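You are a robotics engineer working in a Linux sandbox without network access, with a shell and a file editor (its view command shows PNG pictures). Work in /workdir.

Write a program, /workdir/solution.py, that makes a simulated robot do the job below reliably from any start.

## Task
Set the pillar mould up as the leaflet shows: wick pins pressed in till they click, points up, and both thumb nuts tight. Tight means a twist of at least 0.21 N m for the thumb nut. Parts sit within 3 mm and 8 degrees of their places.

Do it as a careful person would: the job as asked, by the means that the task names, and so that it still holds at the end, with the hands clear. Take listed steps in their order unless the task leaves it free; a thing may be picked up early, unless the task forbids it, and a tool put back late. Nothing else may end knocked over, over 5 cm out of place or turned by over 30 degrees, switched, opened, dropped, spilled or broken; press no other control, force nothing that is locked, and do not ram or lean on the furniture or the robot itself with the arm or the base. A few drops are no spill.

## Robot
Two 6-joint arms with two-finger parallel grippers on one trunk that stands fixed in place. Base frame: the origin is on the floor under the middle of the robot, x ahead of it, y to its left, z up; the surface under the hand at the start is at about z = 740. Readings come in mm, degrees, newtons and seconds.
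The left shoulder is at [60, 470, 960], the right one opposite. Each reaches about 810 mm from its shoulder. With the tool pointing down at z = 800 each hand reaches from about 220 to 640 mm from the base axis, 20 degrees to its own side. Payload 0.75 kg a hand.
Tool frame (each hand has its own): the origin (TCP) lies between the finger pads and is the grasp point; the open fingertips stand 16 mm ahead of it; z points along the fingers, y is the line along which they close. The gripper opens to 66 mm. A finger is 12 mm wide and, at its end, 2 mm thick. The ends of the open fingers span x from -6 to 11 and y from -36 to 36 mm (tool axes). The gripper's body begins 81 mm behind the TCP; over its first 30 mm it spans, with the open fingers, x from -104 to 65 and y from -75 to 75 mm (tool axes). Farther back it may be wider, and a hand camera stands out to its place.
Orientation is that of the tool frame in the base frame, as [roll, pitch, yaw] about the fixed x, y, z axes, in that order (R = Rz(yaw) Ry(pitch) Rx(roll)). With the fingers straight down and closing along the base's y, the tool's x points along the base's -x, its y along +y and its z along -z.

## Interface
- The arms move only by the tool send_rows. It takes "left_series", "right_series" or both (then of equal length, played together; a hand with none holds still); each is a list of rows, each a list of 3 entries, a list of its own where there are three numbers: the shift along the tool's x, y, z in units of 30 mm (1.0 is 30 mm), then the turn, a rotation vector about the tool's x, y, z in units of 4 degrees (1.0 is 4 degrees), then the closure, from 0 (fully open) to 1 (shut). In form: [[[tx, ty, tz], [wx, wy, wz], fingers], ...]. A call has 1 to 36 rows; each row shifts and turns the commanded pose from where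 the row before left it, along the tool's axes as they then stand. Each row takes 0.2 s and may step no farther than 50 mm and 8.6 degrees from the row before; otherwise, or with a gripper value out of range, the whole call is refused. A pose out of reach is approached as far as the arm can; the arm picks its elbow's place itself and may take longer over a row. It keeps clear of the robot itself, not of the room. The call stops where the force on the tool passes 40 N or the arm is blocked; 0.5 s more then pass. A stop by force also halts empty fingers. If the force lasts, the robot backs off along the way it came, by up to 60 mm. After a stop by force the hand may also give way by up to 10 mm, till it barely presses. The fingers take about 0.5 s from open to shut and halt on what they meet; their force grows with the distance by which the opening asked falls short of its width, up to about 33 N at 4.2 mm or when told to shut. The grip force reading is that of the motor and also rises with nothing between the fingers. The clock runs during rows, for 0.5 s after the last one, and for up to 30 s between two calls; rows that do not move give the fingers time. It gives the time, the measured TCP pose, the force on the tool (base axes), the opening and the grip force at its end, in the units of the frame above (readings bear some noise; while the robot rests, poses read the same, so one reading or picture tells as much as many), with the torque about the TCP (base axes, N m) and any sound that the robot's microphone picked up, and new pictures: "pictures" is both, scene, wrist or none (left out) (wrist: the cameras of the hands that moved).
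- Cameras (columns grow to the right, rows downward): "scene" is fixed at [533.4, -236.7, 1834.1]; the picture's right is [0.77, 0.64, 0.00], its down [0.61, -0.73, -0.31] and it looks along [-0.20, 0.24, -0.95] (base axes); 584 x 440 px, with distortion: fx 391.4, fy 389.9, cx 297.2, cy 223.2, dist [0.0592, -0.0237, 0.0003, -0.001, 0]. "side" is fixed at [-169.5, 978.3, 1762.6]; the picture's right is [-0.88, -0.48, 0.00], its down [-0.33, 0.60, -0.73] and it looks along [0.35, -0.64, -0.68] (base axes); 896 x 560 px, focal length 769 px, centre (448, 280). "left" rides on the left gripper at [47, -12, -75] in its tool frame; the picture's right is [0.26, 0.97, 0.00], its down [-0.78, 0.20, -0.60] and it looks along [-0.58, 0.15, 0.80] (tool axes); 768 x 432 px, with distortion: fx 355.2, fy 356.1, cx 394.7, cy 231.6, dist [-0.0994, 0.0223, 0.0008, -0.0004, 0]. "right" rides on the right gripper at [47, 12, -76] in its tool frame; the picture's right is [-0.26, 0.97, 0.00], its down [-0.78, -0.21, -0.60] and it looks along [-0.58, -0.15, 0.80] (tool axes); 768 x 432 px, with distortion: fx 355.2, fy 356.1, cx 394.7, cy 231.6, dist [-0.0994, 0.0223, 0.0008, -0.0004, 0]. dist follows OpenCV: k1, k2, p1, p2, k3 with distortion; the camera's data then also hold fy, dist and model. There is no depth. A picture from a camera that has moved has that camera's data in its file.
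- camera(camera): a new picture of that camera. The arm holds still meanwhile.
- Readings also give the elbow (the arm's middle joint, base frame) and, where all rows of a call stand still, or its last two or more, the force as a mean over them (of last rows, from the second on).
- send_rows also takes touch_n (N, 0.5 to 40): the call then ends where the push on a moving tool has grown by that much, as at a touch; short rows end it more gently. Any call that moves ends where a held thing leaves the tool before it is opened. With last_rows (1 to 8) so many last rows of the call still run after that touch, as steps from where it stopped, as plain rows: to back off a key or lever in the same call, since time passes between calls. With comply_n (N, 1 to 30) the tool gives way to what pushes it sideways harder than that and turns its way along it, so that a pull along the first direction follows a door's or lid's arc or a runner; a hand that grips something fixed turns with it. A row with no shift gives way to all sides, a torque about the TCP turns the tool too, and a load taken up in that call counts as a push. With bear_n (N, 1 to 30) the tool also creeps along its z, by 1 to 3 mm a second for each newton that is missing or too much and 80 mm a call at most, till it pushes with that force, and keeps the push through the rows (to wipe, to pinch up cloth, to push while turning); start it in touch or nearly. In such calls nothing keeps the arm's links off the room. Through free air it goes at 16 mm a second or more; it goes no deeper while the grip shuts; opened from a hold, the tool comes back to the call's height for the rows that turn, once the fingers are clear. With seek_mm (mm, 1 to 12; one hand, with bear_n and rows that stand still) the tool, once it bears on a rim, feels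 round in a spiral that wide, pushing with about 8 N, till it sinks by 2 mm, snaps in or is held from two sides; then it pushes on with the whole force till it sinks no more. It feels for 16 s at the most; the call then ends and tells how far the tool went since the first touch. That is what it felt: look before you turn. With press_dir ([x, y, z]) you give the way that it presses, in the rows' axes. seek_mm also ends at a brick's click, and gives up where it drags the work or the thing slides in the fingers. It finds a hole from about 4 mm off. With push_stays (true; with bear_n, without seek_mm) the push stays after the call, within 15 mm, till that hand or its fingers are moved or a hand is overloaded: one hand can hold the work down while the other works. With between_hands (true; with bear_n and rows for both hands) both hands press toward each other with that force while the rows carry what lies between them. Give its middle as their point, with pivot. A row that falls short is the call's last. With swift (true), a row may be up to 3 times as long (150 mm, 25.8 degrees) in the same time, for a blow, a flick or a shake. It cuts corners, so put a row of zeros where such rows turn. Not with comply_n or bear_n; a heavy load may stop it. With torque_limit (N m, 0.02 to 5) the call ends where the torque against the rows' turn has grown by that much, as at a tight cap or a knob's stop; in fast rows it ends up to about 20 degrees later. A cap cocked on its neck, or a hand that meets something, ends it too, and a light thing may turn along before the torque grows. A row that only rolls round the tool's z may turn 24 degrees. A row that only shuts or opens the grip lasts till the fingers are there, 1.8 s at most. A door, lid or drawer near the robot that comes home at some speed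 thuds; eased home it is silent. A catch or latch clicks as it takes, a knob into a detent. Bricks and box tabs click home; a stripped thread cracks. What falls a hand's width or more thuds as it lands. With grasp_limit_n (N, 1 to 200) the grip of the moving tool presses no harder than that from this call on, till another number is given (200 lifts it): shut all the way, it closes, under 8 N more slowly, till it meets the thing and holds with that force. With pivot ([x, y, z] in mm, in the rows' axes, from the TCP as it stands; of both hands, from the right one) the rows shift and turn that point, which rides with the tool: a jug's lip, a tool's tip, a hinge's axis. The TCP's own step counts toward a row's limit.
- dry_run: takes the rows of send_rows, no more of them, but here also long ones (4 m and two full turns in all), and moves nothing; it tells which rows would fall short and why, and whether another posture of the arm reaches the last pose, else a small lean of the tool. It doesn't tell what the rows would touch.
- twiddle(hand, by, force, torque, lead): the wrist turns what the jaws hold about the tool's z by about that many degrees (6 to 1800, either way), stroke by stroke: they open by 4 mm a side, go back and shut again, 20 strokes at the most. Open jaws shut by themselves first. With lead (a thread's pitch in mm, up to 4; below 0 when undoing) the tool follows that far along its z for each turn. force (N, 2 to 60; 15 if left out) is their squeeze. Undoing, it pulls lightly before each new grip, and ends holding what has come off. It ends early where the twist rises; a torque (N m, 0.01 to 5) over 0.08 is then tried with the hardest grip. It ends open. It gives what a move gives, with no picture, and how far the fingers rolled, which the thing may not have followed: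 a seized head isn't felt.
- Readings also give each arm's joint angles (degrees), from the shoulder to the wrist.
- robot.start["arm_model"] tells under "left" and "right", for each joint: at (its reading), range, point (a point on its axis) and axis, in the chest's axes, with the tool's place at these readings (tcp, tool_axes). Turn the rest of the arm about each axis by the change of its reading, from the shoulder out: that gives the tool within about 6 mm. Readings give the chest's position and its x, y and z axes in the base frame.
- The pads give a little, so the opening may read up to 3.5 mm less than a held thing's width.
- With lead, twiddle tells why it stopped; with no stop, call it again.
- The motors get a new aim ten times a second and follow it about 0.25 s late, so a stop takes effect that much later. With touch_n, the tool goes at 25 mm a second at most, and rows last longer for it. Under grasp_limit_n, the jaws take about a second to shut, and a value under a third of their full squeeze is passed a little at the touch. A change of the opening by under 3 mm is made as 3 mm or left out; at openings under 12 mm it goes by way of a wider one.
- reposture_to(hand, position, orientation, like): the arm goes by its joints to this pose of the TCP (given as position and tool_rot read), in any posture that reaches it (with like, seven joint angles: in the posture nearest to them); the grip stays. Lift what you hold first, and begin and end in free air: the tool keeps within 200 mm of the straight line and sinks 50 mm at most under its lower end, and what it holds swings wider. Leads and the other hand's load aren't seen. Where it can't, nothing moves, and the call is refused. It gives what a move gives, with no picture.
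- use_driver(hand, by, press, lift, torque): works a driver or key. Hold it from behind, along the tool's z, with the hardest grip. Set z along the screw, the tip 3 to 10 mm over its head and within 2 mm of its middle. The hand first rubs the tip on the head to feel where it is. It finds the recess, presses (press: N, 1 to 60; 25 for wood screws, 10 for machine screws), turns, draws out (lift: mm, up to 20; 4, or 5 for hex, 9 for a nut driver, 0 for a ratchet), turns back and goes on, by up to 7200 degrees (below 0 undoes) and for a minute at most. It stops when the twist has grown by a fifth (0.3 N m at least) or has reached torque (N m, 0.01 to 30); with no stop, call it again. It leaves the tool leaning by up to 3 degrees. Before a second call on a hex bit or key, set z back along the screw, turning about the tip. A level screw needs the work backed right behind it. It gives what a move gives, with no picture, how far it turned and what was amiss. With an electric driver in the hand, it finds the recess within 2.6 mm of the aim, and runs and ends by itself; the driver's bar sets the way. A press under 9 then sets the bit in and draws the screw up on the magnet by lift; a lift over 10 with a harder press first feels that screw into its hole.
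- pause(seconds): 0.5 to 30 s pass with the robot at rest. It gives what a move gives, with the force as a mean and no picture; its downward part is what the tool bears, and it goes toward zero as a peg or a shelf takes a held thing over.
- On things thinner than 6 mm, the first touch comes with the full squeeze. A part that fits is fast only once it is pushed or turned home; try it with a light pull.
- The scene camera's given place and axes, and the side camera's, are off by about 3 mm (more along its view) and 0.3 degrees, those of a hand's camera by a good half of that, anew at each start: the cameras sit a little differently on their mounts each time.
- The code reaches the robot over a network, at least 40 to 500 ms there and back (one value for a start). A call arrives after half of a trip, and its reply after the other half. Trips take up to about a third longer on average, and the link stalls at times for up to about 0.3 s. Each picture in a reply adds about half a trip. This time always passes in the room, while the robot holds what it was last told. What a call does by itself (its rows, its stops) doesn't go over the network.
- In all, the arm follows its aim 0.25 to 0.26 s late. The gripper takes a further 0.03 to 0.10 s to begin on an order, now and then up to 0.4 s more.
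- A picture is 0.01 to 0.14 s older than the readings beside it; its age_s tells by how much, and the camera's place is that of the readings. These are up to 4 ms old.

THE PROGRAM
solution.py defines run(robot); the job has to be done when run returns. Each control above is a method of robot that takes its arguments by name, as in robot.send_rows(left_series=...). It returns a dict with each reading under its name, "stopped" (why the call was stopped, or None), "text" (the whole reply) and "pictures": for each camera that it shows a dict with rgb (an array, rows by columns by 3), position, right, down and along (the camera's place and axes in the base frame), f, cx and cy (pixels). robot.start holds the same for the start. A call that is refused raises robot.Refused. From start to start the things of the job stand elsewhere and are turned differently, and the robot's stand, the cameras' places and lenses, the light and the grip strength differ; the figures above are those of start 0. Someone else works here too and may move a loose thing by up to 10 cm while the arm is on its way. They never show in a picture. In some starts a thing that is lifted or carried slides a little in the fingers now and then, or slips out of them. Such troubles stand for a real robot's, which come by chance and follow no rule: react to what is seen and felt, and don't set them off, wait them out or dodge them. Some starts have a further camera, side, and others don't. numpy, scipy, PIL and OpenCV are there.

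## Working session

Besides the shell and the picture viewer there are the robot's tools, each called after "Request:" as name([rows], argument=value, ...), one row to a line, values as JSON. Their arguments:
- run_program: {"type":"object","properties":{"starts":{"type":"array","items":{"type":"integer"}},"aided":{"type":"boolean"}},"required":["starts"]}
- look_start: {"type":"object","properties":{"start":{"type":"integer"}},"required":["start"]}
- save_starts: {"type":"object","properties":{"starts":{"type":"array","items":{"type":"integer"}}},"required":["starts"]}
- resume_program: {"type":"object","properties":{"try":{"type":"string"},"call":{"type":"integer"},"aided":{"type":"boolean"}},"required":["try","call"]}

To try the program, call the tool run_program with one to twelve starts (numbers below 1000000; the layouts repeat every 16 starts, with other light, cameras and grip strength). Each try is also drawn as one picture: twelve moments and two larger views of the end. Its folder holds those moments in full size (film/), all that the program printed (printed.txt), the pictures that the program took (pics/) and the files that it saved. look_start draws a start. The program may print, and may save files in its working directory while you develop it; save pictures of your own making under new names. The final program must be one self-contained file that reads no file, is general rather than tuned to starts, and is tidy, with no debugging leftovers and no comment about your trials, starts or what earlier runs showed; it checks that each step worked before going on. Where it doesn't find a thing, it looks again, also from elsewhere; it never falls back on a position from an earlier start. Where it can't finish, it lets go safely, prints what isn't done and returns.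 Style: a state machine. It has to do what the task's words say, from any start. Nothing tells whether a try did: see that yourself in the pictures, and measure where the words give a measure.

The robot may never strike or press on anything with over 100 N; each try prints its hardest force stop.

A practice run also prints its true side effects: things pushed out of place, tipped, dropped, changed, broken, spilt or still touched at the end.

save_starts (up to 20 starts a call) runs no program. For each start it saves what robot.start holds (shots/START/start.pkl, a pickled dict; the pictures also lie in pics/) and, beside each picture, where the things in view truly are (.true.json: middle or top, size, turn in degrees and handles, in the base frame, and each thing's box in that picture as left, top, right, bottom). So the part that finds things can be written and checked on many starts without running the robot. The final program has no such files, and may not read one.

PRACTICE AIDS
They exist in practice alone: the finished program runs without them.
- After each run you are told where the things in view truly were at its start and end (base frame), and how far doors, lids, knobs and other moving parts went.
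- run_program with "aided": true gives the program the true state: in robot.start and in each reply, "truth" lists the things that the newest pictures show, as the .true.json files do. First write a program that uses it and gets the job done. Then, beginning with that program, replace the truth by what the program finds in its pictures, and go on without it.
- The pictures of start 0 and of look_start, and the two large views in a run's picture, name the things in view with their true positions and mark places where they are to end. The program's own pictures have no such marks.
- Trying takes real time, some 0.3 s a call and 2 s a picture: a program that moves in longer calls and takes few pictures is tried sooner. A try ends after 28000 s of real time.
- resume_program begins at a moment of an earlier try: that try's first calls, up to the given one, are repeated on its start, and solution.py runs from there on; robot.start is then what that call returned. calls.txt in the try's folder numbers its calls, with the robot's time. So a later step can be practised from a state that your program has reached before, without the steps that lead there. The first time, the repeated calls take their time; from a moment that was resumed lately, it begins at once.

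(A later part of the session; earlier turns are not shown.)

```bash
cd /workdir && sed -n 1640,2157p solution.py
```

```text
        elif part is PIN and abs(lean_of(thing.place) - 90) < 6:
            goal = raised(goal, apply(arm.tool, fingers(0)[0].corners)[:, 2].min() + PIN.width / 2 - apply(goal, PADS)[2])
        arm.grip(0)
        if not arm.holds(part.width):
            raise Trouble("the fingers missed the %s" % part.name)
        arm.load, arm.hold = thing, from_twist(twist_of(inv(arm.tool) @ goal) * (1, 0, 1, 0, 1, 0)) @ inv(move.held)
        arm.glide(pose((Z_AXIS if thing.fallen else thing.place[:3, 2]) * part.lift) @ arm.tool, 5)
        return True

    def let_go(self, arm, rise):
        arm.press(arm.tool, 0)
        arm.grip(arm.opening + 10.5)
        arm.glide(raised(arm.tool, rise), 8)

    def set_down(self, arm, spot):
        """Sets the load down on a spot, which may be the one on its holder. An upright pin goes into its hole."""
        thing = arm.load
        if thing.model is PIN and lean_of(spot) < TOPPLED:
            if not self.fit(arm, self.room.block, raised(thing.home, PIN_DROP)):
                raise Trouble("the wick pin did not go back into the block")
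            return thing.put(thing.home, self.room.block)
        spin, on_holder = self.landing(arm, spot, 35), thing.carrier and np.allclose(spot, thing.place)
        if spin is None:
            raise Trouble("the %s cannot be set down there" % thing.model.name)
        self.travel(arm, raised(spot @ spin, 35) @ inv(arm.hold))
        self.check_hold(arm, arm.look())
        if not arm.touch_down(spot @ spin @ inv(arm.hold), 33 if on_holder else 15):
            raise Trouble("something is in the way of the %s" % thing.model.name)
        if not on_holder:
            thing.lay(pose((arm.tool @ arm.hold - spot)[:3, 3] * (1, 1, 0)) @ spot)
        self.let_go(arm, 35)
        self.sight(arm, thing)

    def hover(self, arm, holder, seat):
        """Holds the load over its seat, or beside it where the seat would not show, and finds both.

        Gives the seat, turned to suit the arm, or None if no turn does.
        """
        part, spin, goal = arm.load.model, None, None
        asides = [(26, 0, -34)] if holder.model is BLOCK else [(0, aside * arm.mirror, 0) for aside in (36, -36) if part is BAR]
        for _ in range(5):
            lift, last = part.hover(-np.degrees(np.arcsin(arm.hold[0, 2]))), goal
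            if spin is None or not arm.reaches(raised(holder.place @ seat @ spin, lift) @ inv(arm.hold)):
                spin = self.landing(arm, holder.place @ seat, lift)
            if spin is None:
                return None
            goal = raised(holder.place @ seat @ spin, lift) @ inv(arm.hold)
            goal = next(filter(arm.reaches, (goal @ pose(aside) for aside in asides)), goal)
            if last is not None and norm(((goal - arm.tool) @ arm.hold)[:3, 3] * (1, 1, 0.5)) < (3 if part is PIN else 6):
                break
            self.travel(arm, goal)
            arm.settle(goal, arm.hold[:3, 3], 2, 3)
            view = arm.look()
            if not self.room.sight(view, arm, holder) and part not in TUBES.values():
                raise Trouble("the %s is not where it was" % holder.model.name)
            if part in (WASHER, NUT):
                self.room.refine(view, arm, holder, [STUDS[int(seat[0, 3] > 0)]], (0.7, 0.7, 0.2, 0.02, 0.02, 0.1))
            self.check_hold(arm, view)
        return seat @ spin

    def draw_near(self, arm, base, seat):
        """Lowers the load from a high hover, and looks again. Tells whether it has kept its place between the fingers."""
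        hold = arm.hold
        arm.glide(raised(base.place @ seat, arm.load.model.entry + 16) @ inv(hold), 6)
        view = arm.look()
        self.check_hold(arm, view, backdrop=False)
        self.room.refine(view, arm, base, BASE.marks, (0.7, 0.7, 0.3, 0.05, 0.05, 0.2))
        ray = unit(apply(hold, 2 * arm.load.model.centre) - arm.mount[:3, 3])
        if norm(np.cross((arm.hold - hold)[:3, 3], ray)) < 1.2:
            arm.hold = hold
        return arm.hold is hold

    def probe(self, arm, door):
        """Lowers the load's foot gently through door. Tells how far it got below it.

        A far-reaching arm trails its aim and pushes weakly, so a closely fitting part is followed for as long as it sinks.
        """
        part, foot, goal, level = arm.load.model, arm.hold[:3, 3], door @ inv(arm.hold), door[2, 3]
        arm.clicked = False
        arm.glide(arm.swung(goal, foot, level + 9), 3)
        for floor, across, heights in ((6, part.leeway / 3, [4.5]), (3, part.leeway / 2, [0.5, -3])):
            arm.line_up(goal, foot, level + floor, across, across / 2 if part is BAR else 0.8)
            depth = level - arm.swing(foot, *(level + height for height in heights))
        for aim in (7.5, 12, 16.5, 21):
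            before = min(depth, 0)
            if depth < 4.5:
                depth = level - arm.swing(foot, level - aim + 2, level - aim)
            if part.leeway >= 2 or depth - before < 2.2 or aim - depth > arm.give(4) + 1.5:
                break
        return depth

    def sink(self, arm, door):
        """Lowers the load from door to its seat, and looks whether it is there.

        The bar goes down in stages, and no farther once an end lags, as it would then lock on the posts.
        """
        part = arm.load.model
        home = at_height(arm.tool, (door @ inv(arm.hold))[2, 3] - part.entry)
        for stage in {BAR: (22, 11, 0), WASHER: [2]}.get(part, [0]):
            if arm.tool[2, 3] > home[2, 3] + stage:
                arm.glide(raised(home, stage), 3, False)
            self.check_hold(arm, arm.look())
            miss = inv(door) @ arm.tool @ arm.hold
            if lean_of(miss) > 3.2:
                break
        height = miss[2, 3] + (part is BAR) * SEAT_X["hexagonal"] * abs(miss[2, 0])
        return norm(miss[:2, 3]) < 6 and height + part.entry < (13 if part in (WASHER, BAR) else 6.5)

    def withdraw(self, arm, height):
        """Lifts the load after a miss. The low end of a tilted bar is raised first, so that it cannot take the base along."""
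        place = arm.tool @ arm.hold
        if arm.load.model is BAR and lean_of(place) > 2:
            arm.glide(raised(levelled(place), max(POST_X) * abs(place[2, 0])) @ inv(arm.hold), 3, False)
        arm.glide(at_height(arm.tool, height), 6)

    def click(self, arm, door):
        """Presses a pin home. It is pressed hard only once it is in its bore, where it cannot swing away."""
        goal = door @ inv(arm.hold)
        for force, depth in ((1, 0.8), (2, 2), (3, 2.8), (4, 3.5), (6, 3.5), (8, 3.5), (10, 3.5), (12, 3.5)):
            if not arm.clicked and depth < goal[2, 3] - arm.tool[2, 3] < 21:
                arm.press(goal, force)
        return arm.clicked

    def fit(self, arm, holder, site):
        """Sets the load on its site on the base or the block, and tells whether it went on.

        The camera judges distance worst, so the height at which a miss comes to rest corrects the aim along its ray.
        """
        part, misses, on_base = arm.load.model, [], holder.model is BASE
        for _ in range(9):
            seat = self.hover(arm, holder, site)
            if seat is None:
                return False
            above, ray = arm.tool, (arm.tool @ arm.mount - raised(holder.place @ seat, part.entry))[:3, 3]
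            if on_base and part.hover(0) > 100 and not self.draw_near(arm, holder, seat) and part is PIN:
                continue
            seen = raised(holder.place @ seat, part.entry)
            rise = np.clip(0.7 * max((miss[2] for miss in misses[-3:]), default=0), -1.5, 1.5) * (part is not BAR)
            door = pose(next_aim(ray / ray[2] * rise, misses, part.leeway)) @ seen
            entered = self.probe(arm, door) > (0.5 if part.leeway > 2 else 4)
            misses.append((arm.tool @ arm.hold - seen)[:3, 3])
            if self.click(arm, door) if part is PIN and on_base else entered and self.sink(arm, door):
                arm.load.put(seat, holder)
                self.let_go(arm, max(TABLE + POST_TOP + 25 - arm.tool[2, 3], 30))
                return True
            self.withdraw(arm, above[2, 3])
        return False

    def pull(self, base, post, direction, length):
        """Slides the base by one of its posts, with a pad behind the post where that can be done.

        That end is eased up off the table, as the base would else tip over its long edge.
        """
        def path(height, yaw, tilt):
            return [stand_pose(pulled(stand_of(base), post, direction, part)[0]) @ pose((post, 0, 0)) @ pinch(height, yaw, tilt)
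                    for part in np.linspace(0, length + 3, int(length / 7) + 2)]

        nuts = [nut for nut in self.room.of(NUT) if nut.carrier is base and abs(nut.seat[0, 3] - post) < 10]
        handles = [(nuts[0].seat[2, 3] + 9, NUT.width)] if nuts else POST_HANDLES
        options, force = [], unit(heading(direction) * (1, 0.4, 0))
        for arm, (height, width), tilt, yaw in itertools.product(self.arms, handles, (0, 15, 30, 45), range(0, 360, 15)):
            tools, rise = path(height, yaw, tilt), POST_TOP + 25 - height
            checks = [raised(tools[0], rise), raised(tools[-1], rise), tools[0], tools[len(tools) // 2], tools[-1]]
            if all(arm.reaches(tool, 2) for tool in checks) and np.ptp([arm.solve(tool)[5] for tool in checks]) < 150:
                jaws, riders = fingers(width + 18), [thing for thing in self.room.things if base in (thing, thing.carrier)]
                space = min(self.room.clearance(arm, tools[0], jaws, [base] + nuts),
                            *(self.room.clearance(arm, tool, jaws, riders) - 10 for tool in checks))
                if space > 2:
                    cost = tilt / 20 + height / 50 + (arm.solve(checks[3])[5] / 110) ** 2 + 10 / min(space, 10)
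                    options.append((cost + 5 * (force @ heading(yaw)) ** 2, arm, width, rise, (height, yaw, tilt)))
        if not options:
            return False
        _, arm, width, rise, grasp = min(options, key=lambda option: option[0])
        arm.grip(FULL_OPENING)
        self.travel(arm, raised(path(*grasp)[0], rise))
        self.sight(arm, base)
        tools, tool_base = path(*grasp), inv(path(*grasp)[0]) @ base.place
        arm.grip(width + 18)
        arm.settle(raised(tools[0], rise), across=2.5, along=5)
        arm.glide(raised(tools[0], 2), 8)
        arm.settle(tools[0], across=1.2, along=2)
        arm.grip(0)
        lag = lead = np.zeros(6)
        tools = [at_height(tool, arm.tool[2, 3] + 2.5) for tool in tools]
        legs = [tools[first:first + 5] for first in range(1, len(tools), 5)]
        for leg in [tools[:1], tools[:1], *legs, [raised(tools[-1], -2.5)] * 2]:
            if not arm.holds(width) or norm(arm.jacobian(arm.joints)[:3] @ lag) > 50:
                break
            arm.follow(np.linspace(lead, lag, len(leg) + 1)[1:] + [arm.solve(tool) for tool in leg], False)
            lead, lag = lag, lag + 0.8 * (arm.solve(leg[-1]) - arm.joints)
            base.place = at_height(levelled(arm.tool @ tool_base), TABLE)
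        arm.press(arm.tool, 0)
        arm.grip(width + 18)
        arm.glide(raised(arm.tool, rise), 8)
        arm.grip(FULL_OPENING)
        if not self.inspect(base, arm, radius=16, turns=range(-24, 25, 2), pivot=pose((post, 0, 0))):
            raise Trouble("the base is not where it was pulled to")
        return True

    def free_roll(self, arm, nut):
        """The longest run of tool poses round a nut that is in reach and clear, in the clockwise order."""
        tools = [levelled(nut.place) @ pose((0, 0, NUT.height), pointing(yaw)) for yaw in range(0, 360, 10)]
        tools.sort(key=lambda tool: arm.mirror * arm.solve(tool)[5])
        riders = [thing for thing in self.room.things if nut.carrier in (thing, thing.carrier)]
        runs = itertools.groupby(tools, lambda tool: arm.reaches(raised(tool, 30), 1.5) and abs(arm.solve(tool)[5]) < 158
                                 and self.room.clearance(arm, tool, [], riders) > 20)
        return max([list(run) for clear, run in runs if clear], key=len, default=[])

    def wring(self, arm, room):
        """Turns on in small steps, by room at most, till the twist is ample or the pads slip. Tells the greatest twist."""
        twists, most = [0, 0], 0
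        for _ in range(int(min(room, 50) / 1.5)):
            arm.roll(1.5, 1)
            twists.append(arm.twist)
            most = max(most, np.mean(twists[-3:]))
            if most >= TIGHT or most >= max(TIGHT_ENOUGH, np.mean(twists[-3:]) + 0.05) or not arm.holds(NUT.width):
                break
        return most

    def tighten(self, arm, nut):
        """Screws a nut down, stroke by stroke, till it bears the wanted twist in two different grips.

        The fingers do not follow it all the way down, as they would then meet the bar.
        """
        tools = self.free_roll(arm, nut)
        stroke, axes = 10.0 * (len(tools) - 1), tools[0][:3, :3]
        arm.grip(FULL_OPENING)
        self.travel(arm, raised(tools[0], 30))
        view = arm.look()
        self.sight(arm, nut.carrier, view, radius=14, turns=range(-6, 7, 2), pivot=pose((-nut.seat[0, 3], 0, 0)))
        self.sight(arm, nut, view)
        goal = pose(nut.position + (0, 0, NUT.height + 1), axes)
        arm.settle(raised(goal, 28), across=2.5, along=4)
        arm.grip(NUT.width + 14)
        arm.glide(raised(goal, 3), 6)
        arm.settle(goal)
        first, firm_grips = arm.joints[5], 0
        for _ in range(int(3600 / stroke) + 3):
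            arm.grip(0)
            if not arm.holds(NUT.width):
                raise Trouble("the fingers missed the thumb nut")
            arm.press(arm.tool, 1)
            free = not firm_grips and arm.roll(stroke - 20, 10, torque_limit=0.15) and arm.twist < 0.15
            twist = 0 if free else self.wring(arm, stroke - arm.mirror * (arm.joints[5] - first))
            if free:
                arm.press(arm.tool, 0)
            arm.grip(NUT.width + 14)
            firm_grips = (firm_grips + 1) * (twist >= TIGHT_ENOUGH)
            if firm_grips == 2:
                arm.glide(raised(arm.tool, 35), 8)
                nut.put(at_height(nut.seat, NUT_HOME), nut.carrier)
                return
            turned = arm.mirror * (arm.joints[5] - first)
            arm.roll(60 * (firm_grips and turned < 30) - turned, 23)
            if abs(arm.tool[2, 3] - goal[2, 3] + 2) > 3:
                arm.settle(at_height(arm.tool, goal[2, 3] - 2.5), across=1.2)
        raise Trouble("the thumb nut did not get tight")

    def calibrate(self, arm, base):
        """Looks at the base from several sides, to learn how far the arm's readings are off."""
        mounts, sightings, rough = [], [], base.place
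        for goal in list(self.viewpoints(arm, base.position + (0, 0, 30))):
            self.travel(arm, goal)
            view = arm.look()
            mounts += [fit.pose for fit in [fit_mount(view, arm.mount)] if fit.good()]
            if mounts:
                arm.mount = inv(pose(np.median(mounts, axis=0)[:3, 3], mounts[0][:3, :3]))
            covers, prior, fits = self.room.covers(view, arm, base), inv(arm.tool @ arm.mount) @ base.place, []
            for turn in (0,) if sightings else (0, 180):
                radius, turns = (15, (0,)) if sightings else (60, turn + np.arange(-8, 9, 4))
                start = sweep(view, prior, BASE.marks[:3], covers, radius, turns)
                fits.append(fit_outline(view, start, BASE.marks, covers, start, (30, 30, 10, 3, 3, 5), (20, 12, 7, 4, 2.5)))
            fit = max(fits, key=lambda fit: fit.only((0, 2)).share)
            if fit.good(0.75, 100) and fit.only((0, 2)).good(0.7):
                sightings.append((arm.joints, fit))
                self.views += [view] * (len(sightings) > 2)
                if abs(wrap(yaw_of(view.place @ fit.pose) - yaw_of(rough))) > 90:
                    rough = rough @ pose(rotation=rot_z(180))
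                arm.offsets, base.place = solve_offsets(arm, sightings, rough)
        return len(sightings) >= 3


# ---------------------------------------------------------------- the job

MOST_TROUBLES, CROWDED = 10, 100.0


class State(enum.Enum):
    SURVEY, CALIBRATE, SEARCH, CHOOSE, PULL, PICK, FIT, SET_DOWN, TIGHTEN, RECOVER, GIVE_UP, FINISH, DONE = range(13)


class Job:
    """The state machine. Each state is a method of the same name that returns the next state."""

    def __init__(self, robot):
        self.robot, self.hands, self.steps = robot, Hands(robot), leaflet_steps()
        self.room, self.base = self.hands.room, self.hands.room.base
        self.site = self.move = self.spot = self.next_pull = None
        self.choices_left, self.troubles, self.dead_ends, self.calibrated = 60, 0, 0, False

    def run(self):
        state = State.SURVEY
        while state is not State.DONE:
            try:
                state = getattr(self, state.name.lower())()
            except (Trouble, self.robot.Refused) as trouble:
                print("%s: %s" % (state.name.lower(), trouble))
                self.troubles += 4 if isinstance(trouble, Lost) else 1
                after = {State.GIVE_UP: State.FINISH, State.FINISH: State.DONE}
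                state = after.get(state, State.RECOVER if self.troubles < MOST_TROUBLES else State.GIVE_UP)

    def overview(self):
        """The arms stand elsewhere after each trouble, so that they do not hide a thing twice."""
        return self.hands.overview((0, 40, 80)[self.troubles % 3])

    def survey(self):
        view, large = self.overview(), (self.room.leaflet, self.base, self.room.board, self.room.block)
        for thing in large:
            thing.put(None)
        for thing in large:
            if thing.model is LEAFLET:
                places = leaflet_candidates(view)
            else:
                places = Chart([view], self.room.things).candidates(thing.model, 0.45)
            if not places:
                raise Trouble("the %s was not found" % thing.model.name)
            thing.put(places[0])
        return State.CALIBRATE

    def calibrate(self):
        for arm in self.hands.arms:
            if not self.hands.calibrate(arm, self.base):
                raise Trouble("the %s camera did not find the base" % arm.side)
        self.calibrated = True
        for holder in (self.room.board, self.room.block):
            self.look_again(holder)
        return State.SEARCH

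    def look_again(self, thing):
        if not self.hands.inspect(thing, self.hands.nearest_arms(thing.position)[0], radius=28, turns=range(-15, 16, 3)):
            thing.lose(thing.middle, thing.fallen or thing.model not in PATCHES)

    def search(self):
        if not all(thing.known for thing in self.room.inventory):
            view = self.overview()
            for thing in self.room.inventory:
                if not thing.known:
                    (self.hands.hunt if thing.fallen else self.hands.search)(thing)
            if self.room.bounds is None:
                self.room.bounds = table_bounds(view, self.room.things)
        self.hands.views.clear()
        return State.CHOOSE

    def open_steps(self):
        """The open sites of the steps that are done at one stand of the base."""
        steps = [[site for site in step if not site.done] for step in self.steps]
        return list(filter(None, steps[:2])) or list(filter(None, steps[2:]))

    def choose(self):
        steps = self.open_steps()
        self.choices_left -= 1
        if not steps or self.choices_left < 0:
            return State.GIVE_UP if steps else State.FINISH
        if self.move and self.move.arm.load:
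            return State.FIT if self.site else self.put_aside()
        self.move, planner = None, StandPlanner(self.room, self.hands.arms, steps, self.dead_ends)
        pulls, in_the_way = planner.search()
        track = planner.track(pulls)
        astray = [thing for thing in self.room.things if thing.fallen
                  and (lean_of(thing.place) > TOPPLED or beside_base(track[:1], thing.middle)[0] < 10)]
        crowd = [thing for thing in planner.loose
                 if not thing.fallen and any(norm(thing.middle - other.middle) < CROWDED for other in astray)]
        if self.plan_relay(astray + crowd, track):
            return State.PICK
        if in_the_way:
            return self.relay(in_the_way, track)
        if pulls:
            self.next_pull = pulls[0]
            return State.PULL
        sites = [site for site in steps[0] if planner.ease(track, site)[0]] or steps[0]
        if not sites[0].part:
            self.site = sites[0]
            return State.TIGHTEN
        for tilt, self.site in itertools.product(TILTS, sites):
            part, goal = self.site.part, self.base.place @ self.site.seat
            for thing, arm in itertools.product(self.room.spare(part), self.hands.arms):
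                for self.move in self.hands.takes(arm, thing, [tilt] * (tilt <= part.tilt + 15)):
                    if self.hands.can_land(self.move, goal, part.hover(tilt)):
                        return State.PICK
        return self.relay([thing for site in sites for thing in self.room.spare(site.part) if thing.model is not PIN], track)

    def find_spot(self, thing, moves, track, lean, fitter=None):
        """Chooses a move and a spot for setting the thing down with some lean.

        The spot is off the base's track, and handy for the arm that is to fit the thing. A pin stands only in its hole.
        """
        part = thing.model
        if part is PIN and not lean:
            choices, tilts = [self.room.block.place @ raised(thing.home, PIN_DROP)], TILTS
            moves = [move for move in moves if move.held[2, 3] < 55 and move.held[2, 2] < -0.4 or move.held[2, 2] < -0.8]
            fitter = self.hands.nearest_arms(self.room.block.position)[0]
        else:
            site = next(site for step in self.steps for site in step if site.part is part and not site.done)
            goal = thing.middle if lean or thing.fallen else spots(track[-1:], [site.seat[:2, 3]])[0, 0]
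            fitter = fitter or self.hands.nearest_arms(self.room.block.position if part is PIN else goal)[0]
            choices, tilts = self.free_spots(thing, fitter, track, lean), (45, 50, 55) if lean else (0,)
        for spot, move in itertools.product(choices, moves):
            if self.hands.can_land(move, spot, 35) and any(self.hands.takes(fitter, thing, tilts, spot)):
                self.site, self.move, self.spot = None, move, spot
                return True
        return False

    def free_spots(self, thing, arm, track, lean):
        """Poses on the table that are in an arm's reach, the roomiest and nearest first."""
        part, rest = thing.model, thing.model.rest(lean)
        floor = FloorMap(self.room, [other for other in self.room.things if not other.carrier and other is not thing])
        yaws = np.arange(0, 360, 30) if lean else np.arange(0, part.period, 30 if part is BAR else 15)
        stands = box(np.arange(200, 700, 40 if lean else 20), np.arange(-600, 601, 40 if lean else 20), yaws)
        outline = spots(stands, apply(rest, part.cloud)[::len(part.cloud) // 24, :2])
        space = np.min([floor(outline).min(1)] + [beside_base(stand[None], outline).min(1) for stand in track], axis=0)
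        score = np.minimum(space, 60) - np.linalg.norm(stands[:, :2] - thing.middle[:2], axis=1) / 15
        score += np.minimum(np.linalg.norm(stands[:, :2] - arm.shoulder[:2], axis=1), 340) / 3
        usable = (space > 18) & within_reach(arm, stands[:, :2], TABLE + 130, spare=15)
        for other in self.room.things:
            if other.fallen and not thing.fallen:
                usable &= np.linalg.norm(stands[:, :2] - other.middle[:2], axis=1) > CROWDED + 20
        return [stand_pose(stand) @ rest for stand in stands[usable][np.argsort(-score[usable])][:300]]

    def plan_relay(self, things, track):
        """Plans to set one of the things down elsewhere: upright if that can be done, or else on its side."""
        for thing in things:
            toppled = lean_of(thing.place) > TOPPLED
            tilts = range(0, 150, 5) if toppled else (0, 10, 20, 30, 40, 50, 60, 65, 70)
            leans = (0, 90) if toppled and 90 in thing.model.leans else (0,)
            moves = [move for arm in self.hands.nearest_arms(thing.middle)
                     for move in itertools.islice(self.hands.takes(arm, thing, tilts), 4)]
            if any(self.find_spot(thing, moves, track, lean) for lean in leans):
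                return True
        return False

    def relay(self, things, track):
        if not self.plan_relay(things, track):
            self.dead_ends += 1
            raise Trouble("no way to go on was found")
        return State.PICK

    def put_aside(self):
        """Plans to set the load down, so that it can be taken afresh."""
        arm, thing = self.move.arm, self.move.thing
        if not any(self.find_spot(thing, [Move(arm, thing, inv(arm.hold))], stand_of(self.base), lean, arm)
                   for lean in (0, 90) if lean in thing.model.leans):
            raise Trouble("there is no room for the %s" % thing.model.name)
        return State.SET_DOWN

    def pull(self):
        post, direction, length = self.next_pull
        if not any(self.hands.pull(self.base, post, direction, length * share) for share in (1, 0.7, 0.4)):
            raise Trouble("the base's post is out of reach")
        return State.CHOOSE

    def pick(self):
        if not self.hands.pick(self.move):
            return State.CHOOSE
        return State.FIT if self.site else State.SET_DOWN

    def fit(self):
        if not self.hands.fit(self.move.arm, self.base, self.site.seat):
            return self.put_aside()
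        self.site.done, self.dead_ends, self.troubles = True, 0, 0
        return State.CHOOSE

    def set_down(self):
        self.hands.set_down(self.move.arm, self.spot)
        return State.CHOOSE

    def tighten(self):
        nuts = [nut for nut in self.room.of(NUT) if nut.carrier is self.base]
        nut = min(nuts, key=lambda nut: norm(nut.seat[:3, 3] - self.site.seat[:3, 3]))
        arms = [arm for arm in self.hands.nearest_arms(nut.position) if len(self.hands.free_roll(arm, nut)) > 8]
        if not arms:
            self.dead_ends += 1
            raise Trouble("no hand can turn the thumb nut")
        self.hands.tighten(arms[0], nut)
        self.site.done = True
        return State.CHOOSE

    def recover(self):
        """Lifts the hands clear, and looks again for the things that the step was about."""
        self.hands.views.clear()
        if not self.calibrated:
            return State.SURVEY
        for arm in self.hands.arms:
            self.hands.back_off(arm)
        thing = self.move and self.move.thing
        sought = [self.base] if not thing else [self.base, thing.carrier] if self.move.arm.load else [thing.carrier, thing]
        for thing in filter(None, sought):
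            if thing.known:
                self.look_again(thing)
        return State.SEARCH

    def give_up(self):
        """Puts a part that is still in a hand back where it was taken from."""
        for arm in self.hands.arms:
            self.hands.back_off(arm)
            if arm.load:
                self.hands.set_down(arm, arm.load.place)
        return State.FINISH

    def finish(self):
        left = [site.part.name if site.part else "tightening" for step in self.steps for site in step if not site.done]
        print("Not done: " + ", ".join(left) if left else "The mould is set up.")
        for arm in self.hands.arms:
            self.hands.park(arm)
        return State.DONE


def run(robot):
    Job(robot).run()
```

```bash
cd /workdir && cp solution.py tmp/final_046.py && rm -rf tmp/src_046 && cp -r src tmp/src_046 && python3 -c "import solution"
```

```text
(no output)
```

Request:
run_program(starts=[216,217,218,219,220,221,222,223,224,225,226,231])

```text
start 216: the program ran to its end; ended at 577 s after 323 calls; force stops 0; side effects: none; picture: runs/046_start216/film.png
truly, at the start (base frame, mm): mould base middle [532.0, 41.0, 809.0], turned -55.0 degrees; square mould tube middle [361.0, 484.0, 782.0], turned 159.0 degrees; round mould tube middle [408.0, 392.0, 782.0], turned -71.0 degrees; hexagonal mould tube middle [417.0, 274.0, 782.0], turned 11.0 degrees; bridge bar middle [504.0, -257.0, 771.0], turned -98.0 degrees; washer middle [431.0, -166.0, 764.0], turned -98.0 degrees; washer middle [423.0, -219.0, 764.0], turned -98.0 degrees; wick pin middle [571.0, 342.0, 803.0], turned -95.0 degrees; wick pin middle [566.0, 292.0, 803.0], turned -95.0 degrees; wick pin middle [561.0, 242.0, 803.0], turned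 -95.0 degrees; thumb nut middle [416.0, -273.0, 770.0], turned -98.0 degrees; thumb nut middle [409.0, -326.0, 770.0], turned -98.0 degrees; pin block middle [567.0, 293.0, 757.0], turned -96.0 degrees; parts board middle [459.0, -251.0, 753.0], turned -98.0 degrees
truly, at the end (base frame, mm): mould base middle [418.0, 203.0, 809.0], turned -56.0 degrees; square mould tube middle [377.0, 262.0, 800.0], turned 124.0 degrees; round mould tube middle [516.0, 319.0, 764.0], turned -6.0 degrees; hexagonal mould tube middle [459.0, 144.0, 800.0], turned 4.0 degrees; bridge bar middle [504.0, -257.0, 771.0], turned -98.0 degrees; washer middle [431.0, -166.0, 764.0], turned -98.0 degrees; washer middle [423.0, -219.0, 764.0], turned -98.0 degrees; wick pin middle [459.0, 144.0, 813.0], turned -130.0 degrees; wick pin middle [418.0, 204.0, 813.0], turned -68.0 degrees; wick pin middle [377.0, 263.0, 814.0], turned 83.0 degrees; thumb nut middle [416.0, -273.0, 770.0], turned -98.0 degrees; thumb nut middle [409.0, -326.0, 770.0], turned -98.0 degrees; parts board middle [459.0, -251.0, 753.0], turned -98.0 degrees
fit: the round tube slipped out
choose: no way to go on was found
choose: no way to go on was found
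choose: no way to go on was found
choose: no way to go on was found
choose: no way to go on was found
choose: no way to go on was found
choose: no way to go on was found
choose: no way to go on was found
choose: no way to go on was found
choose: no way to go on was found
Not done: round tube, bridge bar, washer, washer, thumb nut, thumb nut, tightening, tightening

start 217: the program ran to its end; ended at 1137 s after 544 calls; force stops 0; side effects: none; picture: runs/046_start217/film.png
truly, at the start (base frame, mm): mould base middle [300.0, 229.0, 809.0], turned -92.0 degrees; square mould tube middle [505.0, 158.0, 782.0], turned 72.0 degrees; round mould tube middle [540.0, 518.0, 782.0], turned -49.0 degrees; hexagonal mould tube middle [322.0, 13.0, 782.0], turned -37.0 degrees; bridge bar middle [415.0, -283.0, 771.0], turned -113.0 degrees; washer middle [368.0, -176.0, 764.0], turned -113.0 degrees; washer middle [347.0, -226.0, 764.0], turned -113.0 degrees; wick pin middle [397.0, 274.0, 803.0], turned -82.0 degrees; wick pin middle [404.0, 224.0, 803.0], turned -82.0 degrees; wick pin middle [411.0, 175.0, 803.0], turned -82.0 degrees; thumb nut middle [326.0, -275.0, 770.0], turned -113.0 degrees; thumb nut middle [305.0, -325.0, 770.0], turned -113.0 degrees; pin block middle [406.0, 225.0, 757.0], turned -82.0 degrees; parts board middle [374.0, -266.0, 753.0], turned -113.0 degrees
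truly, at the end (base frame, mm): mould base middle [298.0, 39.0, 809.0], turned -92.0 degrees; square mould tube middle [300.0, 111.0, 800.0], turned -2.0 degrees; round mould tube middle [298.0, 39.0, 800.0], turned -112.0 degrees; hexagonal mould tube middle [296.0, -33.0, 800.0], turned -32.0 degrees; bridge bar middle [299.0, 39.0, 848.0], turned -92.0 degrees; washer middle [294.0, -83.0, 855.0], turned -92.0 degrees; washer middle [302.0, 161.0, 855.0], turned -111.0 degrees; wick pin middle [296.0, -33.0, 814.0], turned -135.0 degrees; wick pin middle [298.0, 39.0, 813.0], turned -66.0 degrees; wick pin middle [300.0, 111.0, 813.0], turned 51.0 degrees; thumb nut middle [294.0, -83.0, 873.0], turned -77.0 degrees; thumb nut middle [356.0, -327.0, 760.0], turned -81.0 degrees; parts board middle [373.0, -266.0, 753.0], turned -113.0 degrees; pin block middle [401.0, 227.0, 757.0], turned -83.0 degrees
fit: the thumb nut slipped out
pick: the thumb nut is not where it was
pick: the thumb nut is not where it was
pick: the thumb nut is not where it was
pick: the thumb nut is not where it was
pick: the thumb nut is not where it was
pick: the thumb nut is not where it was
pick: the thumb nut is not where it was
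pick: the thumb nut is not where it was
pick: the thumb nut is not where it was
Not done: thumb nut, tightening, tightening

start 218: the program ran to its end; ended at 1300 s after 740 calls; force stops 0; side effects: none; picture: runs/046_start218/film.png
truly, at the start (base frame, mm): mould base middle [510.0, 24.0, 809.0], turned -111.0 degrees; square mould tube middle [621.0, 367.0, 782.0], turned 70.0 degrees; round mould tube middle [342.0, 195.0, 782.0], turned -104.0 degrees; hexagonal mould tube middle [371.0, -118.0, 782.0], turned 14.0 degrees; bridge bar middle [520.0, -312.0, 771.0], turned -87.0 degrees; washer middle [431.0, -235.0, 764.0], turned -87.0 degrees; washer middle [433.0, -289.0, 764.0], turned -87.0 degrees; wick pin middle [491.0, 371.0, 803.0], turned -124.0 degrees; wick pin middle [463.0, 329.0, 803.0], turned -124.0 degrees; wick pin middle [435.0, 288.0, 803.0], turned -124.0 degrees; thumb nut middle [436.0, -343.0, 770.0], turned -87.0 degrees; thumb nut middle [438.0, -397.0, 770.0], turned -87.0 degrees; parts board middle [475.0, -314.0, 753.0], turned -87.0 degrees; pin block middle [465.0, 329.0, 757.0], turned -124.0 degrees
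truly, at the end (base frame, mm): mould base middle [328.0, -84.0, 809.0], turned -84.0 degrees; square mould tube middle [321.0, -12.0, 800.0], turned -174.0 degrees; round mould tube middle [329.0, -84.0, 800.0], turned -121.0 degrees; hexagonal mould tube middle [336.0, -156.0, 800.0], turned 36.0 degrees; bridge bar middle [328.0, -84.0, 848.0], turned -85.0 degrees; washer middle [340.0, -206.0, 855.0], turned -128.0 degrees; washer middle [317.0, 37.0, 855.0], turned -85.0 degrees; wick pin middle [336.0, -156.0, 813.0], turned 170.0 degrees; wick pin middle [328.0, -84.0, 813.0], turned -86.0 degrees; wick pin middle [321.0, -12.0, 813.0], turned -58.0 degrees; thumb nut middle [340.0, -205.0, 865.0], turned -135.0 degrees; thumb nut middle [317.0, 37.0, 865.0], turned -61.0 degrees; pin block middle [464.0, 329.0, 757.0], turned -124.0 degrees; parts board middle [475.0, -314.0, 753.0], turned -87.0 degrees
The mould is set up.

start 219: the program ran to its end; ended at 1304 s after 760 calls; force stops 0; side effects: none; picture: runs/046_start219/film.png
truly, at the start (base frame, mm): mould base middle [401.0, -17.0, 809.0], turned -127.0 degrees; square mould tube middle [355.0, 177.0, 782.0], turned -87.0 degrees; round mould tube middle [392.0, 380.0, 782.0], turned 70.0 degrees; hexagonal mould tube middle [523.0, 413.0, 782.0], turned -117.0 degrees; bridge bar middle [450.0, -363.0, 771.0], turned -78.0 degrees; washer middle [350.0, -301.0, 764.0], turned -78.0 degrees; washer middle [361.0, -354.0, 764.0], turned -78.0 degrees; wick pin middle [610.0, 284.0, 803.0], turned -102.0 degrees; wick pin middle [600.0, 235.0, 803.0], turned -102.0 degrees; wick pin middle [589.0, 186.0, 803.0], turned -102.0 degrees; thumb nut middle [372.0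, -407.0, 770.0], turned -78.0 degrees; thumb nut middle [383.0, -460.0, 770.0], turned -78.0 degrees; pin block middle [601.0, 235.0, 757.0], turned -102.0 degrees; parts board middle [406.0, -372.0, 753.0], turned -78.0 degrees; leaflet middle [660.0, -171.0, 873.0], turned -85.0 degrees
truly, at the end (base frame, mm): mould base middle [370.0, -93.0, 809.0], turned -69.0 degrees; square mould tube middle [344.0, -25.0, 800.0], turned -159.0 degrees; round mould tube middle [370.0, -93.0, 800.0], turned 54.0 degrees; hexagonal mould tube middle [397.0, -160.0, 800.0], turned -129.0 degrees; bridge bar middle [371.0, -93.0, 848.0], turned -69.0 degrees; washer middle [327.0, 21.0, 855.0], turned -9.0 degrees; washer middle [415.0, -206.0, 855.0], turned -99.0 degrees; wick pin middle [344.0, -26.0, 813.0], turned -113.0 degrees; wick pin middle [370.0, -93.0, 813.0], turned -11.0 degrees; wick pin middle [396.0, -160.0, 813.0], turned -97.0 degrees; thumb nut middle [326.0, 21.0, 865.0], turned -13.0 degrees; thumb nut middle [414.0, -206.0, 865.0], turned -74.0 degrees; parts board middle [406.0, -372.0, 753.0], turned -78.0 degrees
The mould is set up.

start 220: the program ran to its end; ended at 1415 s after 861 calls; force stops 0; side effects: none; picture: runs/046_start220/film.png
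truly, at the start (base frame, mm): mould base middle [538.0, -116.0, 809.0], turned 166.0 degrees; square mould tube middle [582.0, 411.0, 782.0], turned 101.0 degrees; round mould tube middle [428.0, 70.0, 782.0], turned 8.0 degrees; hexagonal mould tube middle [375.0, 229.0, 782.0], turned 5.0 degrees; bridge bar middle [591.0, -403.0, 771.0], turned -82.0 degrees; washer middle [496.0, -334.0, 764.0], turned -82.0 degrees; washer middle [503.0, -387.0, 764.0], turned -82.0 degrees; wick pin middle [479.0, 295.0, 803.0], turned -53.0 degrees; wick pin middle [509.0, 255.0, 803.0], turned -53.0 degrees; wick pin middle [539.0, 215.0, 803.0], turned -53.0 degrees; thumb nut middle [511.0, -441.0, 770.0], turned -82.0 degrees; thumb nut middle [518.0, -494.0, 770.0], turned -82.0 degrees; pin block middle [510.0, 257.0, 757.0], turned -53.0 degrees; parts board middle [547.0, -409.0, 753.0], turned -82.0 degrees
truly, at the end (base frame, mm): mould base middle [395.0, -192.0, 809.0], turned 88.0 degrees; square mould tube middle [393.0, -263.0, 800.0], turned 88.0 degrees; round mould tube middle [395.0, -192.0, 800.0], turned -7.0 degrees; hexagonal mould tube middle [398.0, -119.0, 800.0], turned -32.0 degrees; bridge bar middle [395.0, -192.0, 848.0], turned 88.0 degrees; washer middle [391.0, -314.0, 855.0], turned -47.0 degrees; washer middle [400.0, -70.0, 855.0], turned -92.0 degrees; wick pin middle [398.0, -120.0, 813.0], turned 38.0 degrees; wick pin middle [395.0, -192.0, 813.0], turned -93.0 degrees; wick pin middle [392.0, -264.0, 813.0], turned -102.0 degrees; thumb nut middle [390.0, -314.0, 865.0], turned -35.0 degrees; thumb nut middle [400.0, -70.0, 865.0], turned -51.0 degrees; parts board middle [547.0, -409.0, 753.0], turned -82.0 degrees
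pick: the square tube is not where it was
pick: the thumb nut slipped out
The mould is set up.

start 221: the program ran to its end; ended at 1417 s after 747 calls; force stops 0; side effects: none; picture: runs/046_start221/film.png
truly, at the start (base frame, mm): mould base middle [512.0, 83.0, 809.0], turned 104.0 degrees; square mould tube middle [665.0, 533.0, 782.0], turned -32.0 degrees; round mould tube middle [412.0, 504.0, 782.0], turned 151.0 degrees; hexagonal mould tube middle [371.0, 250.0, 782.0], turned 71.0 degrees; bridge bar middle [563.0, -268.0, 771.0], turned -78.0 degrees; washer middle [463.0, -206.0, 764.0], turned -78.0 degrees; washer middle [474.0, -259.0, 764.0], turned -78.0 degrees; wick pin middle [483.0, 396.0, 803.0], turned -100.0 degrees; wick pin middle [475.0, 346.0, 803.0], turned -100.0 degrees; wick pin middle [466.0, 297.0, 803.0], turned -100.0 degrees; thumb nut middle [486.0, -312.0, 770.0], turned -78.0 degrees; thumb nut middle [497.0, -365.0, 770.0], turned -78.0 degrees; pin block middle [477.0, 347.0, 757.0], turned -100.0 degrees; parts board middle [519.0, -277.0, 753.0], turned -78.0 degrees
truly, at the end (base frame, mm): mould base middle [361.0, -163.0, 809.0], turned 85.0 degrees; square mould tube middle [355.0, -234.0, 800.0], turned -95.0 degrees; round mould tube middle [361.0, -163.0, 800.0], turned -176.0 degrees; hexagonal mould tube middle [367.0, -91.0, 800.0], turned 25.0 degrees; bridge bar middle [360.0, -163.0, 848.0], turned -95.0 degrees; washer middle [350.0, -284.0, 855.0], turned -50.0 degrees; washer middle [371.0, -41.0, 855.0], turned -95.0 degrees; wick pin middle [367.0, -91.0, 813.0], turned -15.0 degrees; wick pin middle [361.0, -163.0, 813.0], turned -94.0 degrees; wick pin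 middle [355.0, -235.0, 813.0], turned -126.0 degrees; thumb nut middle [350.0, -284.0, 865.0], turned -146.0 degrees; thumb nut middle [371.0, -41.0, 865.0], turned -56.0 degrees; pin block middle [476.0, 347.0, 757.0], turned -99.0 degrees
The mould is set up.

start 222: the program ran to its end; ended at 1092 s after 676 calls; force stops 0; side effects: none; picture: runs/046_start222/film.png
truly, at the start (base frame, mm): mould base middle [314.0, -169.0, 809.0], turned 97.0 degrees; square mould tube middle [434.0, 11.0, 782.0], turned -178.0 degrees; round mould tube middle [563.0, 76.0, 782.0], turned -54.0 degrees; hexagonal mould tube middle [289.0, 329.0, 782.0], turned -97.0 degrees; bridge bar middle [552.0, -330.0, 771.0], turned -99.0 degrees; washer middle [481.0, -237.0, 764.0], turned -99.0 degrees; washer middle [473.0, -290.0, 764.0], turned -99.0 degrees; wick pin middle [537.0, 304.0, 803.0], turned -86.0 degrees; wick pin middle [540.0, 254.0, 803.0], turned -86.0 degrees; wick pin middle [543.0, 204.0, 803.0], turned -86.0 degrees; thumb nut middle [464.0, -343.0, 770.0], turned -99.0 degrees; thumb nut middle [456.0, -397.0, 770.0], turned -99.0 degrees; parts board middle [508.0, -323.0, 753.0], turned -99.0 degrees; pin block middle [542.0, 255.0, 757.0], turned -86.0 degrees; leaflet middle [746.0, -153.0, 873.0], turned -94.0 degrees
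truly, at the end (base frame, mm): mould base middle [313.0, -135.0, 809.0], turned 91.0 degrees; square mould tube middle [315.0, -207.0, 800.0], turned -179.0 degrees; round mould tube middle [314.0, -135.0, 800.0], turned -74.0 degrees; hexagonal mould tube middle [312.0, -63.0, 800.0], turned -149.0 degrees; bridge bar middle [314.0, -135.0, 848.0], turned -89.0 degrees; washer middle [316.0, -257.0, 855.0], turned -74.0 degrees; washer middle [311.0, -13.0, 855.0], turned -74.0 degrees; wick pin middle [312.0, -63.0, 813.0], turned 38.0 degrees; wick pin middle [313.0, -135.0, 814.0], turned -79.0 degrees; wick pin middle [315.0, -207.0, 813.0], turned -102.0 degrees; thumb nut middle [316.0, -257.0, 865.0], turned -154.0 degrees; thumb nut middle [311.0, -13.0, 865.0], turned -49.0 degrees; parts board middle [508.0, -323.0, 753.0], turned -99.0 degrees
The mould is set up.

start 223: the program ran to its end; ended at 1162 s after 665 calls; force stops 0; side effects: none; picture: runs/046_start223/film.png
truly, at the start (base frame, mm): mould base middle [353.0, 91.0, 809.0], turned -74.0 degrees; square mould tube middle [554.0, 524.0, 782.0], turned 88.0 degrees; round mould tube middle [686.0, 318.0, 782.0], turned -11.0 degrees; hexagonal mould tube middle [560.0, 175.0, 782.0], turned 160.0 degrees; bridge bar middle [542.0, -216.0, 771.0], turned -103.0 degrees; washer middle [478.0, -118.0, 764.0], turned -103.0 degrees; washer middle [465.0, -171.0, 764.0], turned -103.0 degrees; wick pin middle [470.0, 428.0, 803.0], turned -107.0 degrees; wick pin middle [455.0, 380.0, 803.0], turned -107.0 degrees; wick pin middle [440.0, 332.0, 803.0], turned -107.0 degrees; thumb nut middle [453.0, -223.0, 770.0], turned -103.0 degrees; thumb nut middle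 [440.0, -276.0, 770.0], turned -103.0 degrees; pin block middle [457.0, 380.0, 757.0], turned -107.0 degrees; parts board middle [498.0, -206.0, 753.0], turned -103.0 degrees
truly, at the end (base frame, mm): mould base middle [338.0, -146.0, 809.0], turned -90.0 degrees; square mould tube middle [338.0, -73.0, 800.0], turned 0.0 degrees; round mould tube middle [338.0, -145.0, 800.0], turned -72.0 degrees; hexagonal mould tube middle [339.0, -218.0, 800.0], turned -90.0 degrees; bridge bar middle [338.0, -146.0, 848.0], turned -90.0 degrees; washer middle [338.0, -24.0, 855.0], turned -89.0 degrees; washer middle [338.0, -268.0, 855.0], turned -105.0 degrees; wick pin middle [339.0, -218.0, 813.0], turned 165.0 degrees; wick pin middle [338.0, -146.0, 813.0], turned 140.0 degrees; wick pin middle [338.0, -74.0, 814.0], turned 63.0 degrees; thumb nut middle [337.0, -24.0, 865.0], turned -159.0 degrees; thumb nut middle [339.0, -268.0, 865.0], turned -68.0 degrees; pin block middle [455.0, 380.0, 757.0], turned -107.0 degrees
The mould is set up.

start 224: the program ran to its end; ended at 1182 s after 723 calls; force stops 0; side effects: none; picture: runs/046_start224/film.png
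truly, at the start (base frame, mm): mould base middle [379.0, 114.0, 809.0], turned 172.0 degrees; square mould tube middle [425.0, 449.0, 782.0], turned -119.0 degrees; round mould tube middle [298.0, 496.0, 782.0], turned -5.0 degrees; hexagonal mould tube middle [295.0, 298.0, 782.0], turned -42.0 degrees; bridge bar middle [421.0, -274.0, 771.0], turned -112.0 degrees; washer middle [372.0, -167.0, 764.0], turned -112.0 degrees; washer middle [352.0, -218.0, 764.0], turned -112.0 degrees; wick pin middle [509.0, 378.0, 803.0], turned -93.0 degrees; wick pin middle [506.0, 328.0, 803.0], turned -93.0 degrees; wick pin middle [504.0, 279.0, 803.0], turned -93.0 degrees; thumb nut middle [332.0, -268.0, 770.0], turned -112.0 degrees; thumb nut middle [312.0, -318.0, 770.0], turned -112.0 degrees; pin block middle [508.0, 329.0, 757.0], turned -93.0 degrees; parts board middle [379.0, -258.0, 753.0], turned -112.0 degrees; leaflet middle [657.0, 67.0, 873.0], turned -91.0 degrees
truly, at the end (base frame, mm): mould base middle [359.0, -10.0, 809.0], turned -126.0 degrees; square mould tube middle [402.0, 48.0, 800.0], turned -36.0 degrees; round mould tube middle [359.0, -10.0, 800.0], turned 6.0 degrees; hexagonal mould tube middle [316.0, -68.0, 800.0], turned -6.0 degrees; bridge bar middle [359.0, -9.0, 848.0], turned -126.0 degrees; washer middle [287.0, -109.0, 855.0], turned -96.0 degrees; washer middle [430.0, 88.0, 855.0], turned -127.0 degrees; wick pin middle [316.0, -68.0, 813.0], turned 155.0 degrees; wick pin middle [359.0, -10.0, 813.0], turned -9.0 degrees; wick pin middle [401.0, 48.0, 813.0], turned 19.0 degrees; thumb nut middle [286.0, -108.0, 865.0], turned -116.0 degrees; thumb nut middle [431.0, 88.0, 865.0], turned -172.0 degrees; parts board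 middle [379.0, -257.0, 753.0], turned -112.0 degrees; pin block middle [507.0, 329.0, 757.0], turned -92.0 degrees
The mould is set up.

start 225: the program ran to its end; ended at 1248 s after 750 calls; force stops 0; side effects: none; picture: runs/046_start225/film.png
truly, at the start (base frame, mm): mould base middle [536.0, 4.0, 809.0], turned 60.0 degrees; square mould tube middle [433.0, 254.0, 782.0], turned -42.0 degrees; round mould tube middle [527.0, 290.0, 782.0], turned 134.0 degrees; hexagonal mould tube middle [370.0, -103.0, 782.0], turned 150.0 degrees; bridge bar middle [579.0, -401.0, 771.0], turned -115.0 degrees; washer middle [536.0, -292.0, 764.0], turned -115.0 degrees; washer middle [514.0, -341.0, 764.0], turned -115.0 degrees; wick pin middle [640.0, 343.0, 803.0], turned -100.0 degrees; wick pin middle [631.0, 294.0, 803.0], turned -100.0 degrees; wick pin middle [622.0, 245.0, 803.0], turned -100.0 degrees; thumb nut middle [491.0, -390.0, 770.0], turned -115.0 degrees; thumb nut middle [468.0, -439.0, 770.0], turned -115.0 degrees; pin block middle [633.0, 295.0, 757.0], turned -100.0 degrees; parts board middle [539.0, -382.0, 753.0], turned -115.0 degrees
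truly, at the end (base frame, mm): mould base middle [400.0, -193.0, 809.0], turned 91.0 degrees; square mould tube middle [401.0, -265.0, 800.0], turned -89.0 degrees; round mould tube middle [400.0, -193.0, 800.0], turned 95.0 degrees; hexagonal mould tube middle [399.0, -121.0, 800.0], turned 151.0 degrees; bridge bar middle [400.0, -193.0, 848.0], turned -89.0 degrees; washer middle [401.0, -315.0, 855.0], turned -119.0 degrees; washer middle [398.0, -71.0, 855.0], turned -134.0 degrees; wick pin middle [401.0, -265.0, 813.0], turned -170.0 degrees; wick pin middle [399.0, -121.0, 813.0], turned -46.0 degrees; wick pin middle [400.0, -193.0, 813.0], turned -149.0 degrees; thumb nut middle [401.0, -315.0, 865.0], turned -140.0 degrees; thumb nut middle [398.0, -71.0, 865.0], turned -110.0 degrees; parts board middle [541.0, -382.0, 753.0], turned -114.0 degrees
The mould is set up.

start 226: the program ran to its end; ended at 1058 s after 613 calls; force stops 0; side effects: none; picture: runs/046_start226/film.png
truly, at the start (base frame, mm): mould base middle [396.0, 19.0, 809.0], turned -79.0 degrees; square mould tube middle [350.0, 318.0, 782.0], turned 143.0 degrees; round mould tube middle [474.0, 443.0, 782.0], turned 93.0 degrees; hexagonal mould tube middle [514.0, 101.0, 782.0], turned 15.0 degrees; bridge bar middle [493.0, -321.0, 771.0], turned -96.0 degrees; washer middle [417.0, -231.0, 764.0], turned -96.0 degrees; washer middle [411.0, -285.0, 764.0], turned -96.0 degrees; wick pin middle [490.0, 342.0, 803.0], turned -77.0 degrees; wick pin middle [502.0, 294.0, 803.0], turned -77.0 degrees; wick pin middle [513.0, 245.0, 803.0], turned -77.0 degrees; thumb nut middle [405.0, -339.0, 770.0], turned -96.0 degrees; thumb nut middle [399.0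, -392.0, 770.0], turned -96.0 degrees; pin block middle [503.0, 295.0, 757.0], turned -77.0 degrees; parts board middle [448.0, -316.0, 753.0], turned -96.0 degrees
truly, at the end (base frame, mm): mould base middle [361.0, -19.0, 809.0], turned -93.0 degrees; square mould tube middle [365.0, 53.0, 800.0], turned 87.0 degrees; round mould tube middle [361.0, -19.0, 800.0], turned 42.0 degrees; hexagonal mould tube middle [358.0, -91.0, 800.0], turned -153.0 degrees; bridge bar middle [361.0, -19.0, 848.0], turned -93.0 degrees; washer middle [355.0, -141.0, 855.0], turned -53.0 degrees; washer middle [368.0, 103.0, 855.0], turned -93.0 degrees; wick pin middle [357.0, -91.0, 813.0], turned -155.0 degrees; wick pin middle [361.0, -19.0, 813.0], turned -93.0 degrees; wick pin middle [364.0, 53.0, 813.0], turned 69.0 degrees; thumb nut middle [355.0, -141.0, 865.0], turned -143.0 degrees; thumb nut middle [367.0, 103.0, 865.0], turned -99.0 degrees; parts board middle [448.0, -316.0, 753.0], turned -96.0 degrees; pin block middle [502.0, 294.0, 757.0], turned -78.0 degrees
The mould is set up.

start 231: the program ran to its end; ended at 1409 s after 747 calls; force stops 0; side effects: none; picture: runs/046_start231/film.png
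truly, at the start (base frame, mm): mould base middle [363.0, -176.0, 809.0], turned -12.0 degrees; square mould tube middle [275.0, -4.0, 782.0], turned 62.0 degrees; round mould tube middle [248.0, 365.0, 782.0], turned -74.0 degrees; hexagonal mould tube middle [467.0, -5.0, 782.0], turned -89.0 degrees; bridge bar middle [396.0, -424.0, 771.0], turned -75.0 degrees; washer middle [293.0, -367.0, 764.0], turned -75.0 degrees; washer middle [307.0, -420.0, 764.0], turned -75.0 degrees; wick pin middle [392.0, 224.0, 803.0], turned -109.0 degrees; wick pin middle [375.0, 177.0, 803.0], turned -109.0 degrees; wick pin middle [359.0, 130.0, 803.0], turned -109.0 degrees; thumb nut middle [320.0, -472.0, 770.0], turned -75.0 degrees; thumb nut middle [334.0, -524.0, 770.0], turned -75.0 degrees; parts board middle [352.0, -436.0, 753.0], turned -75.0 degrees; pin block middle [377.0, 177.0, 757.0], turned -109.0 degrees; leaflet middle [702.0, -116.0, 873.0], turned -105.0 degrees
truly, at the end (base frame, mm): mould base middle [293.0, -115.0, 809.0], turned -86.0 degrees; square mould tube middle [289.0, -43.0, 800.0], turned 4.0 degrees; round mould tube middle [293.0, -115.0, 800.0], turned -144.0 degrees; hexagonal mould tube middle [297.0, -187.0, 800.0], turned -87.0 degrees; bridge bar middle [293.0, -115.0, 848.0], turned 93.0 degrees; washer middle [285.0, 6.0, 855.0], turned -56.0 degrees; washer middle [301.0, -237.0, 855.0], turned 3.0 degrees; wick pin middle [297.0, -187.0, 813.0], turned -147.0 degrees; wick pin middle [293.0, -115.0, 813.0], turned -97.0 degrees; wick pin middle [288.0, -43.0, 813.0], turned 75.0 degrees; thumb nut middle [285.0, 7.0, 865.0], turned 10.0 degrees; thumb nut middle [300.0, -237.0, 865.0], turned -34.0 degrees; parts board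 middle [352.0, -436.0, 753.0], turned -75.0 degrees; pin block middle [377.0, 177.0, 757.0], turned -109.0 degrees
The mould is set up.
```

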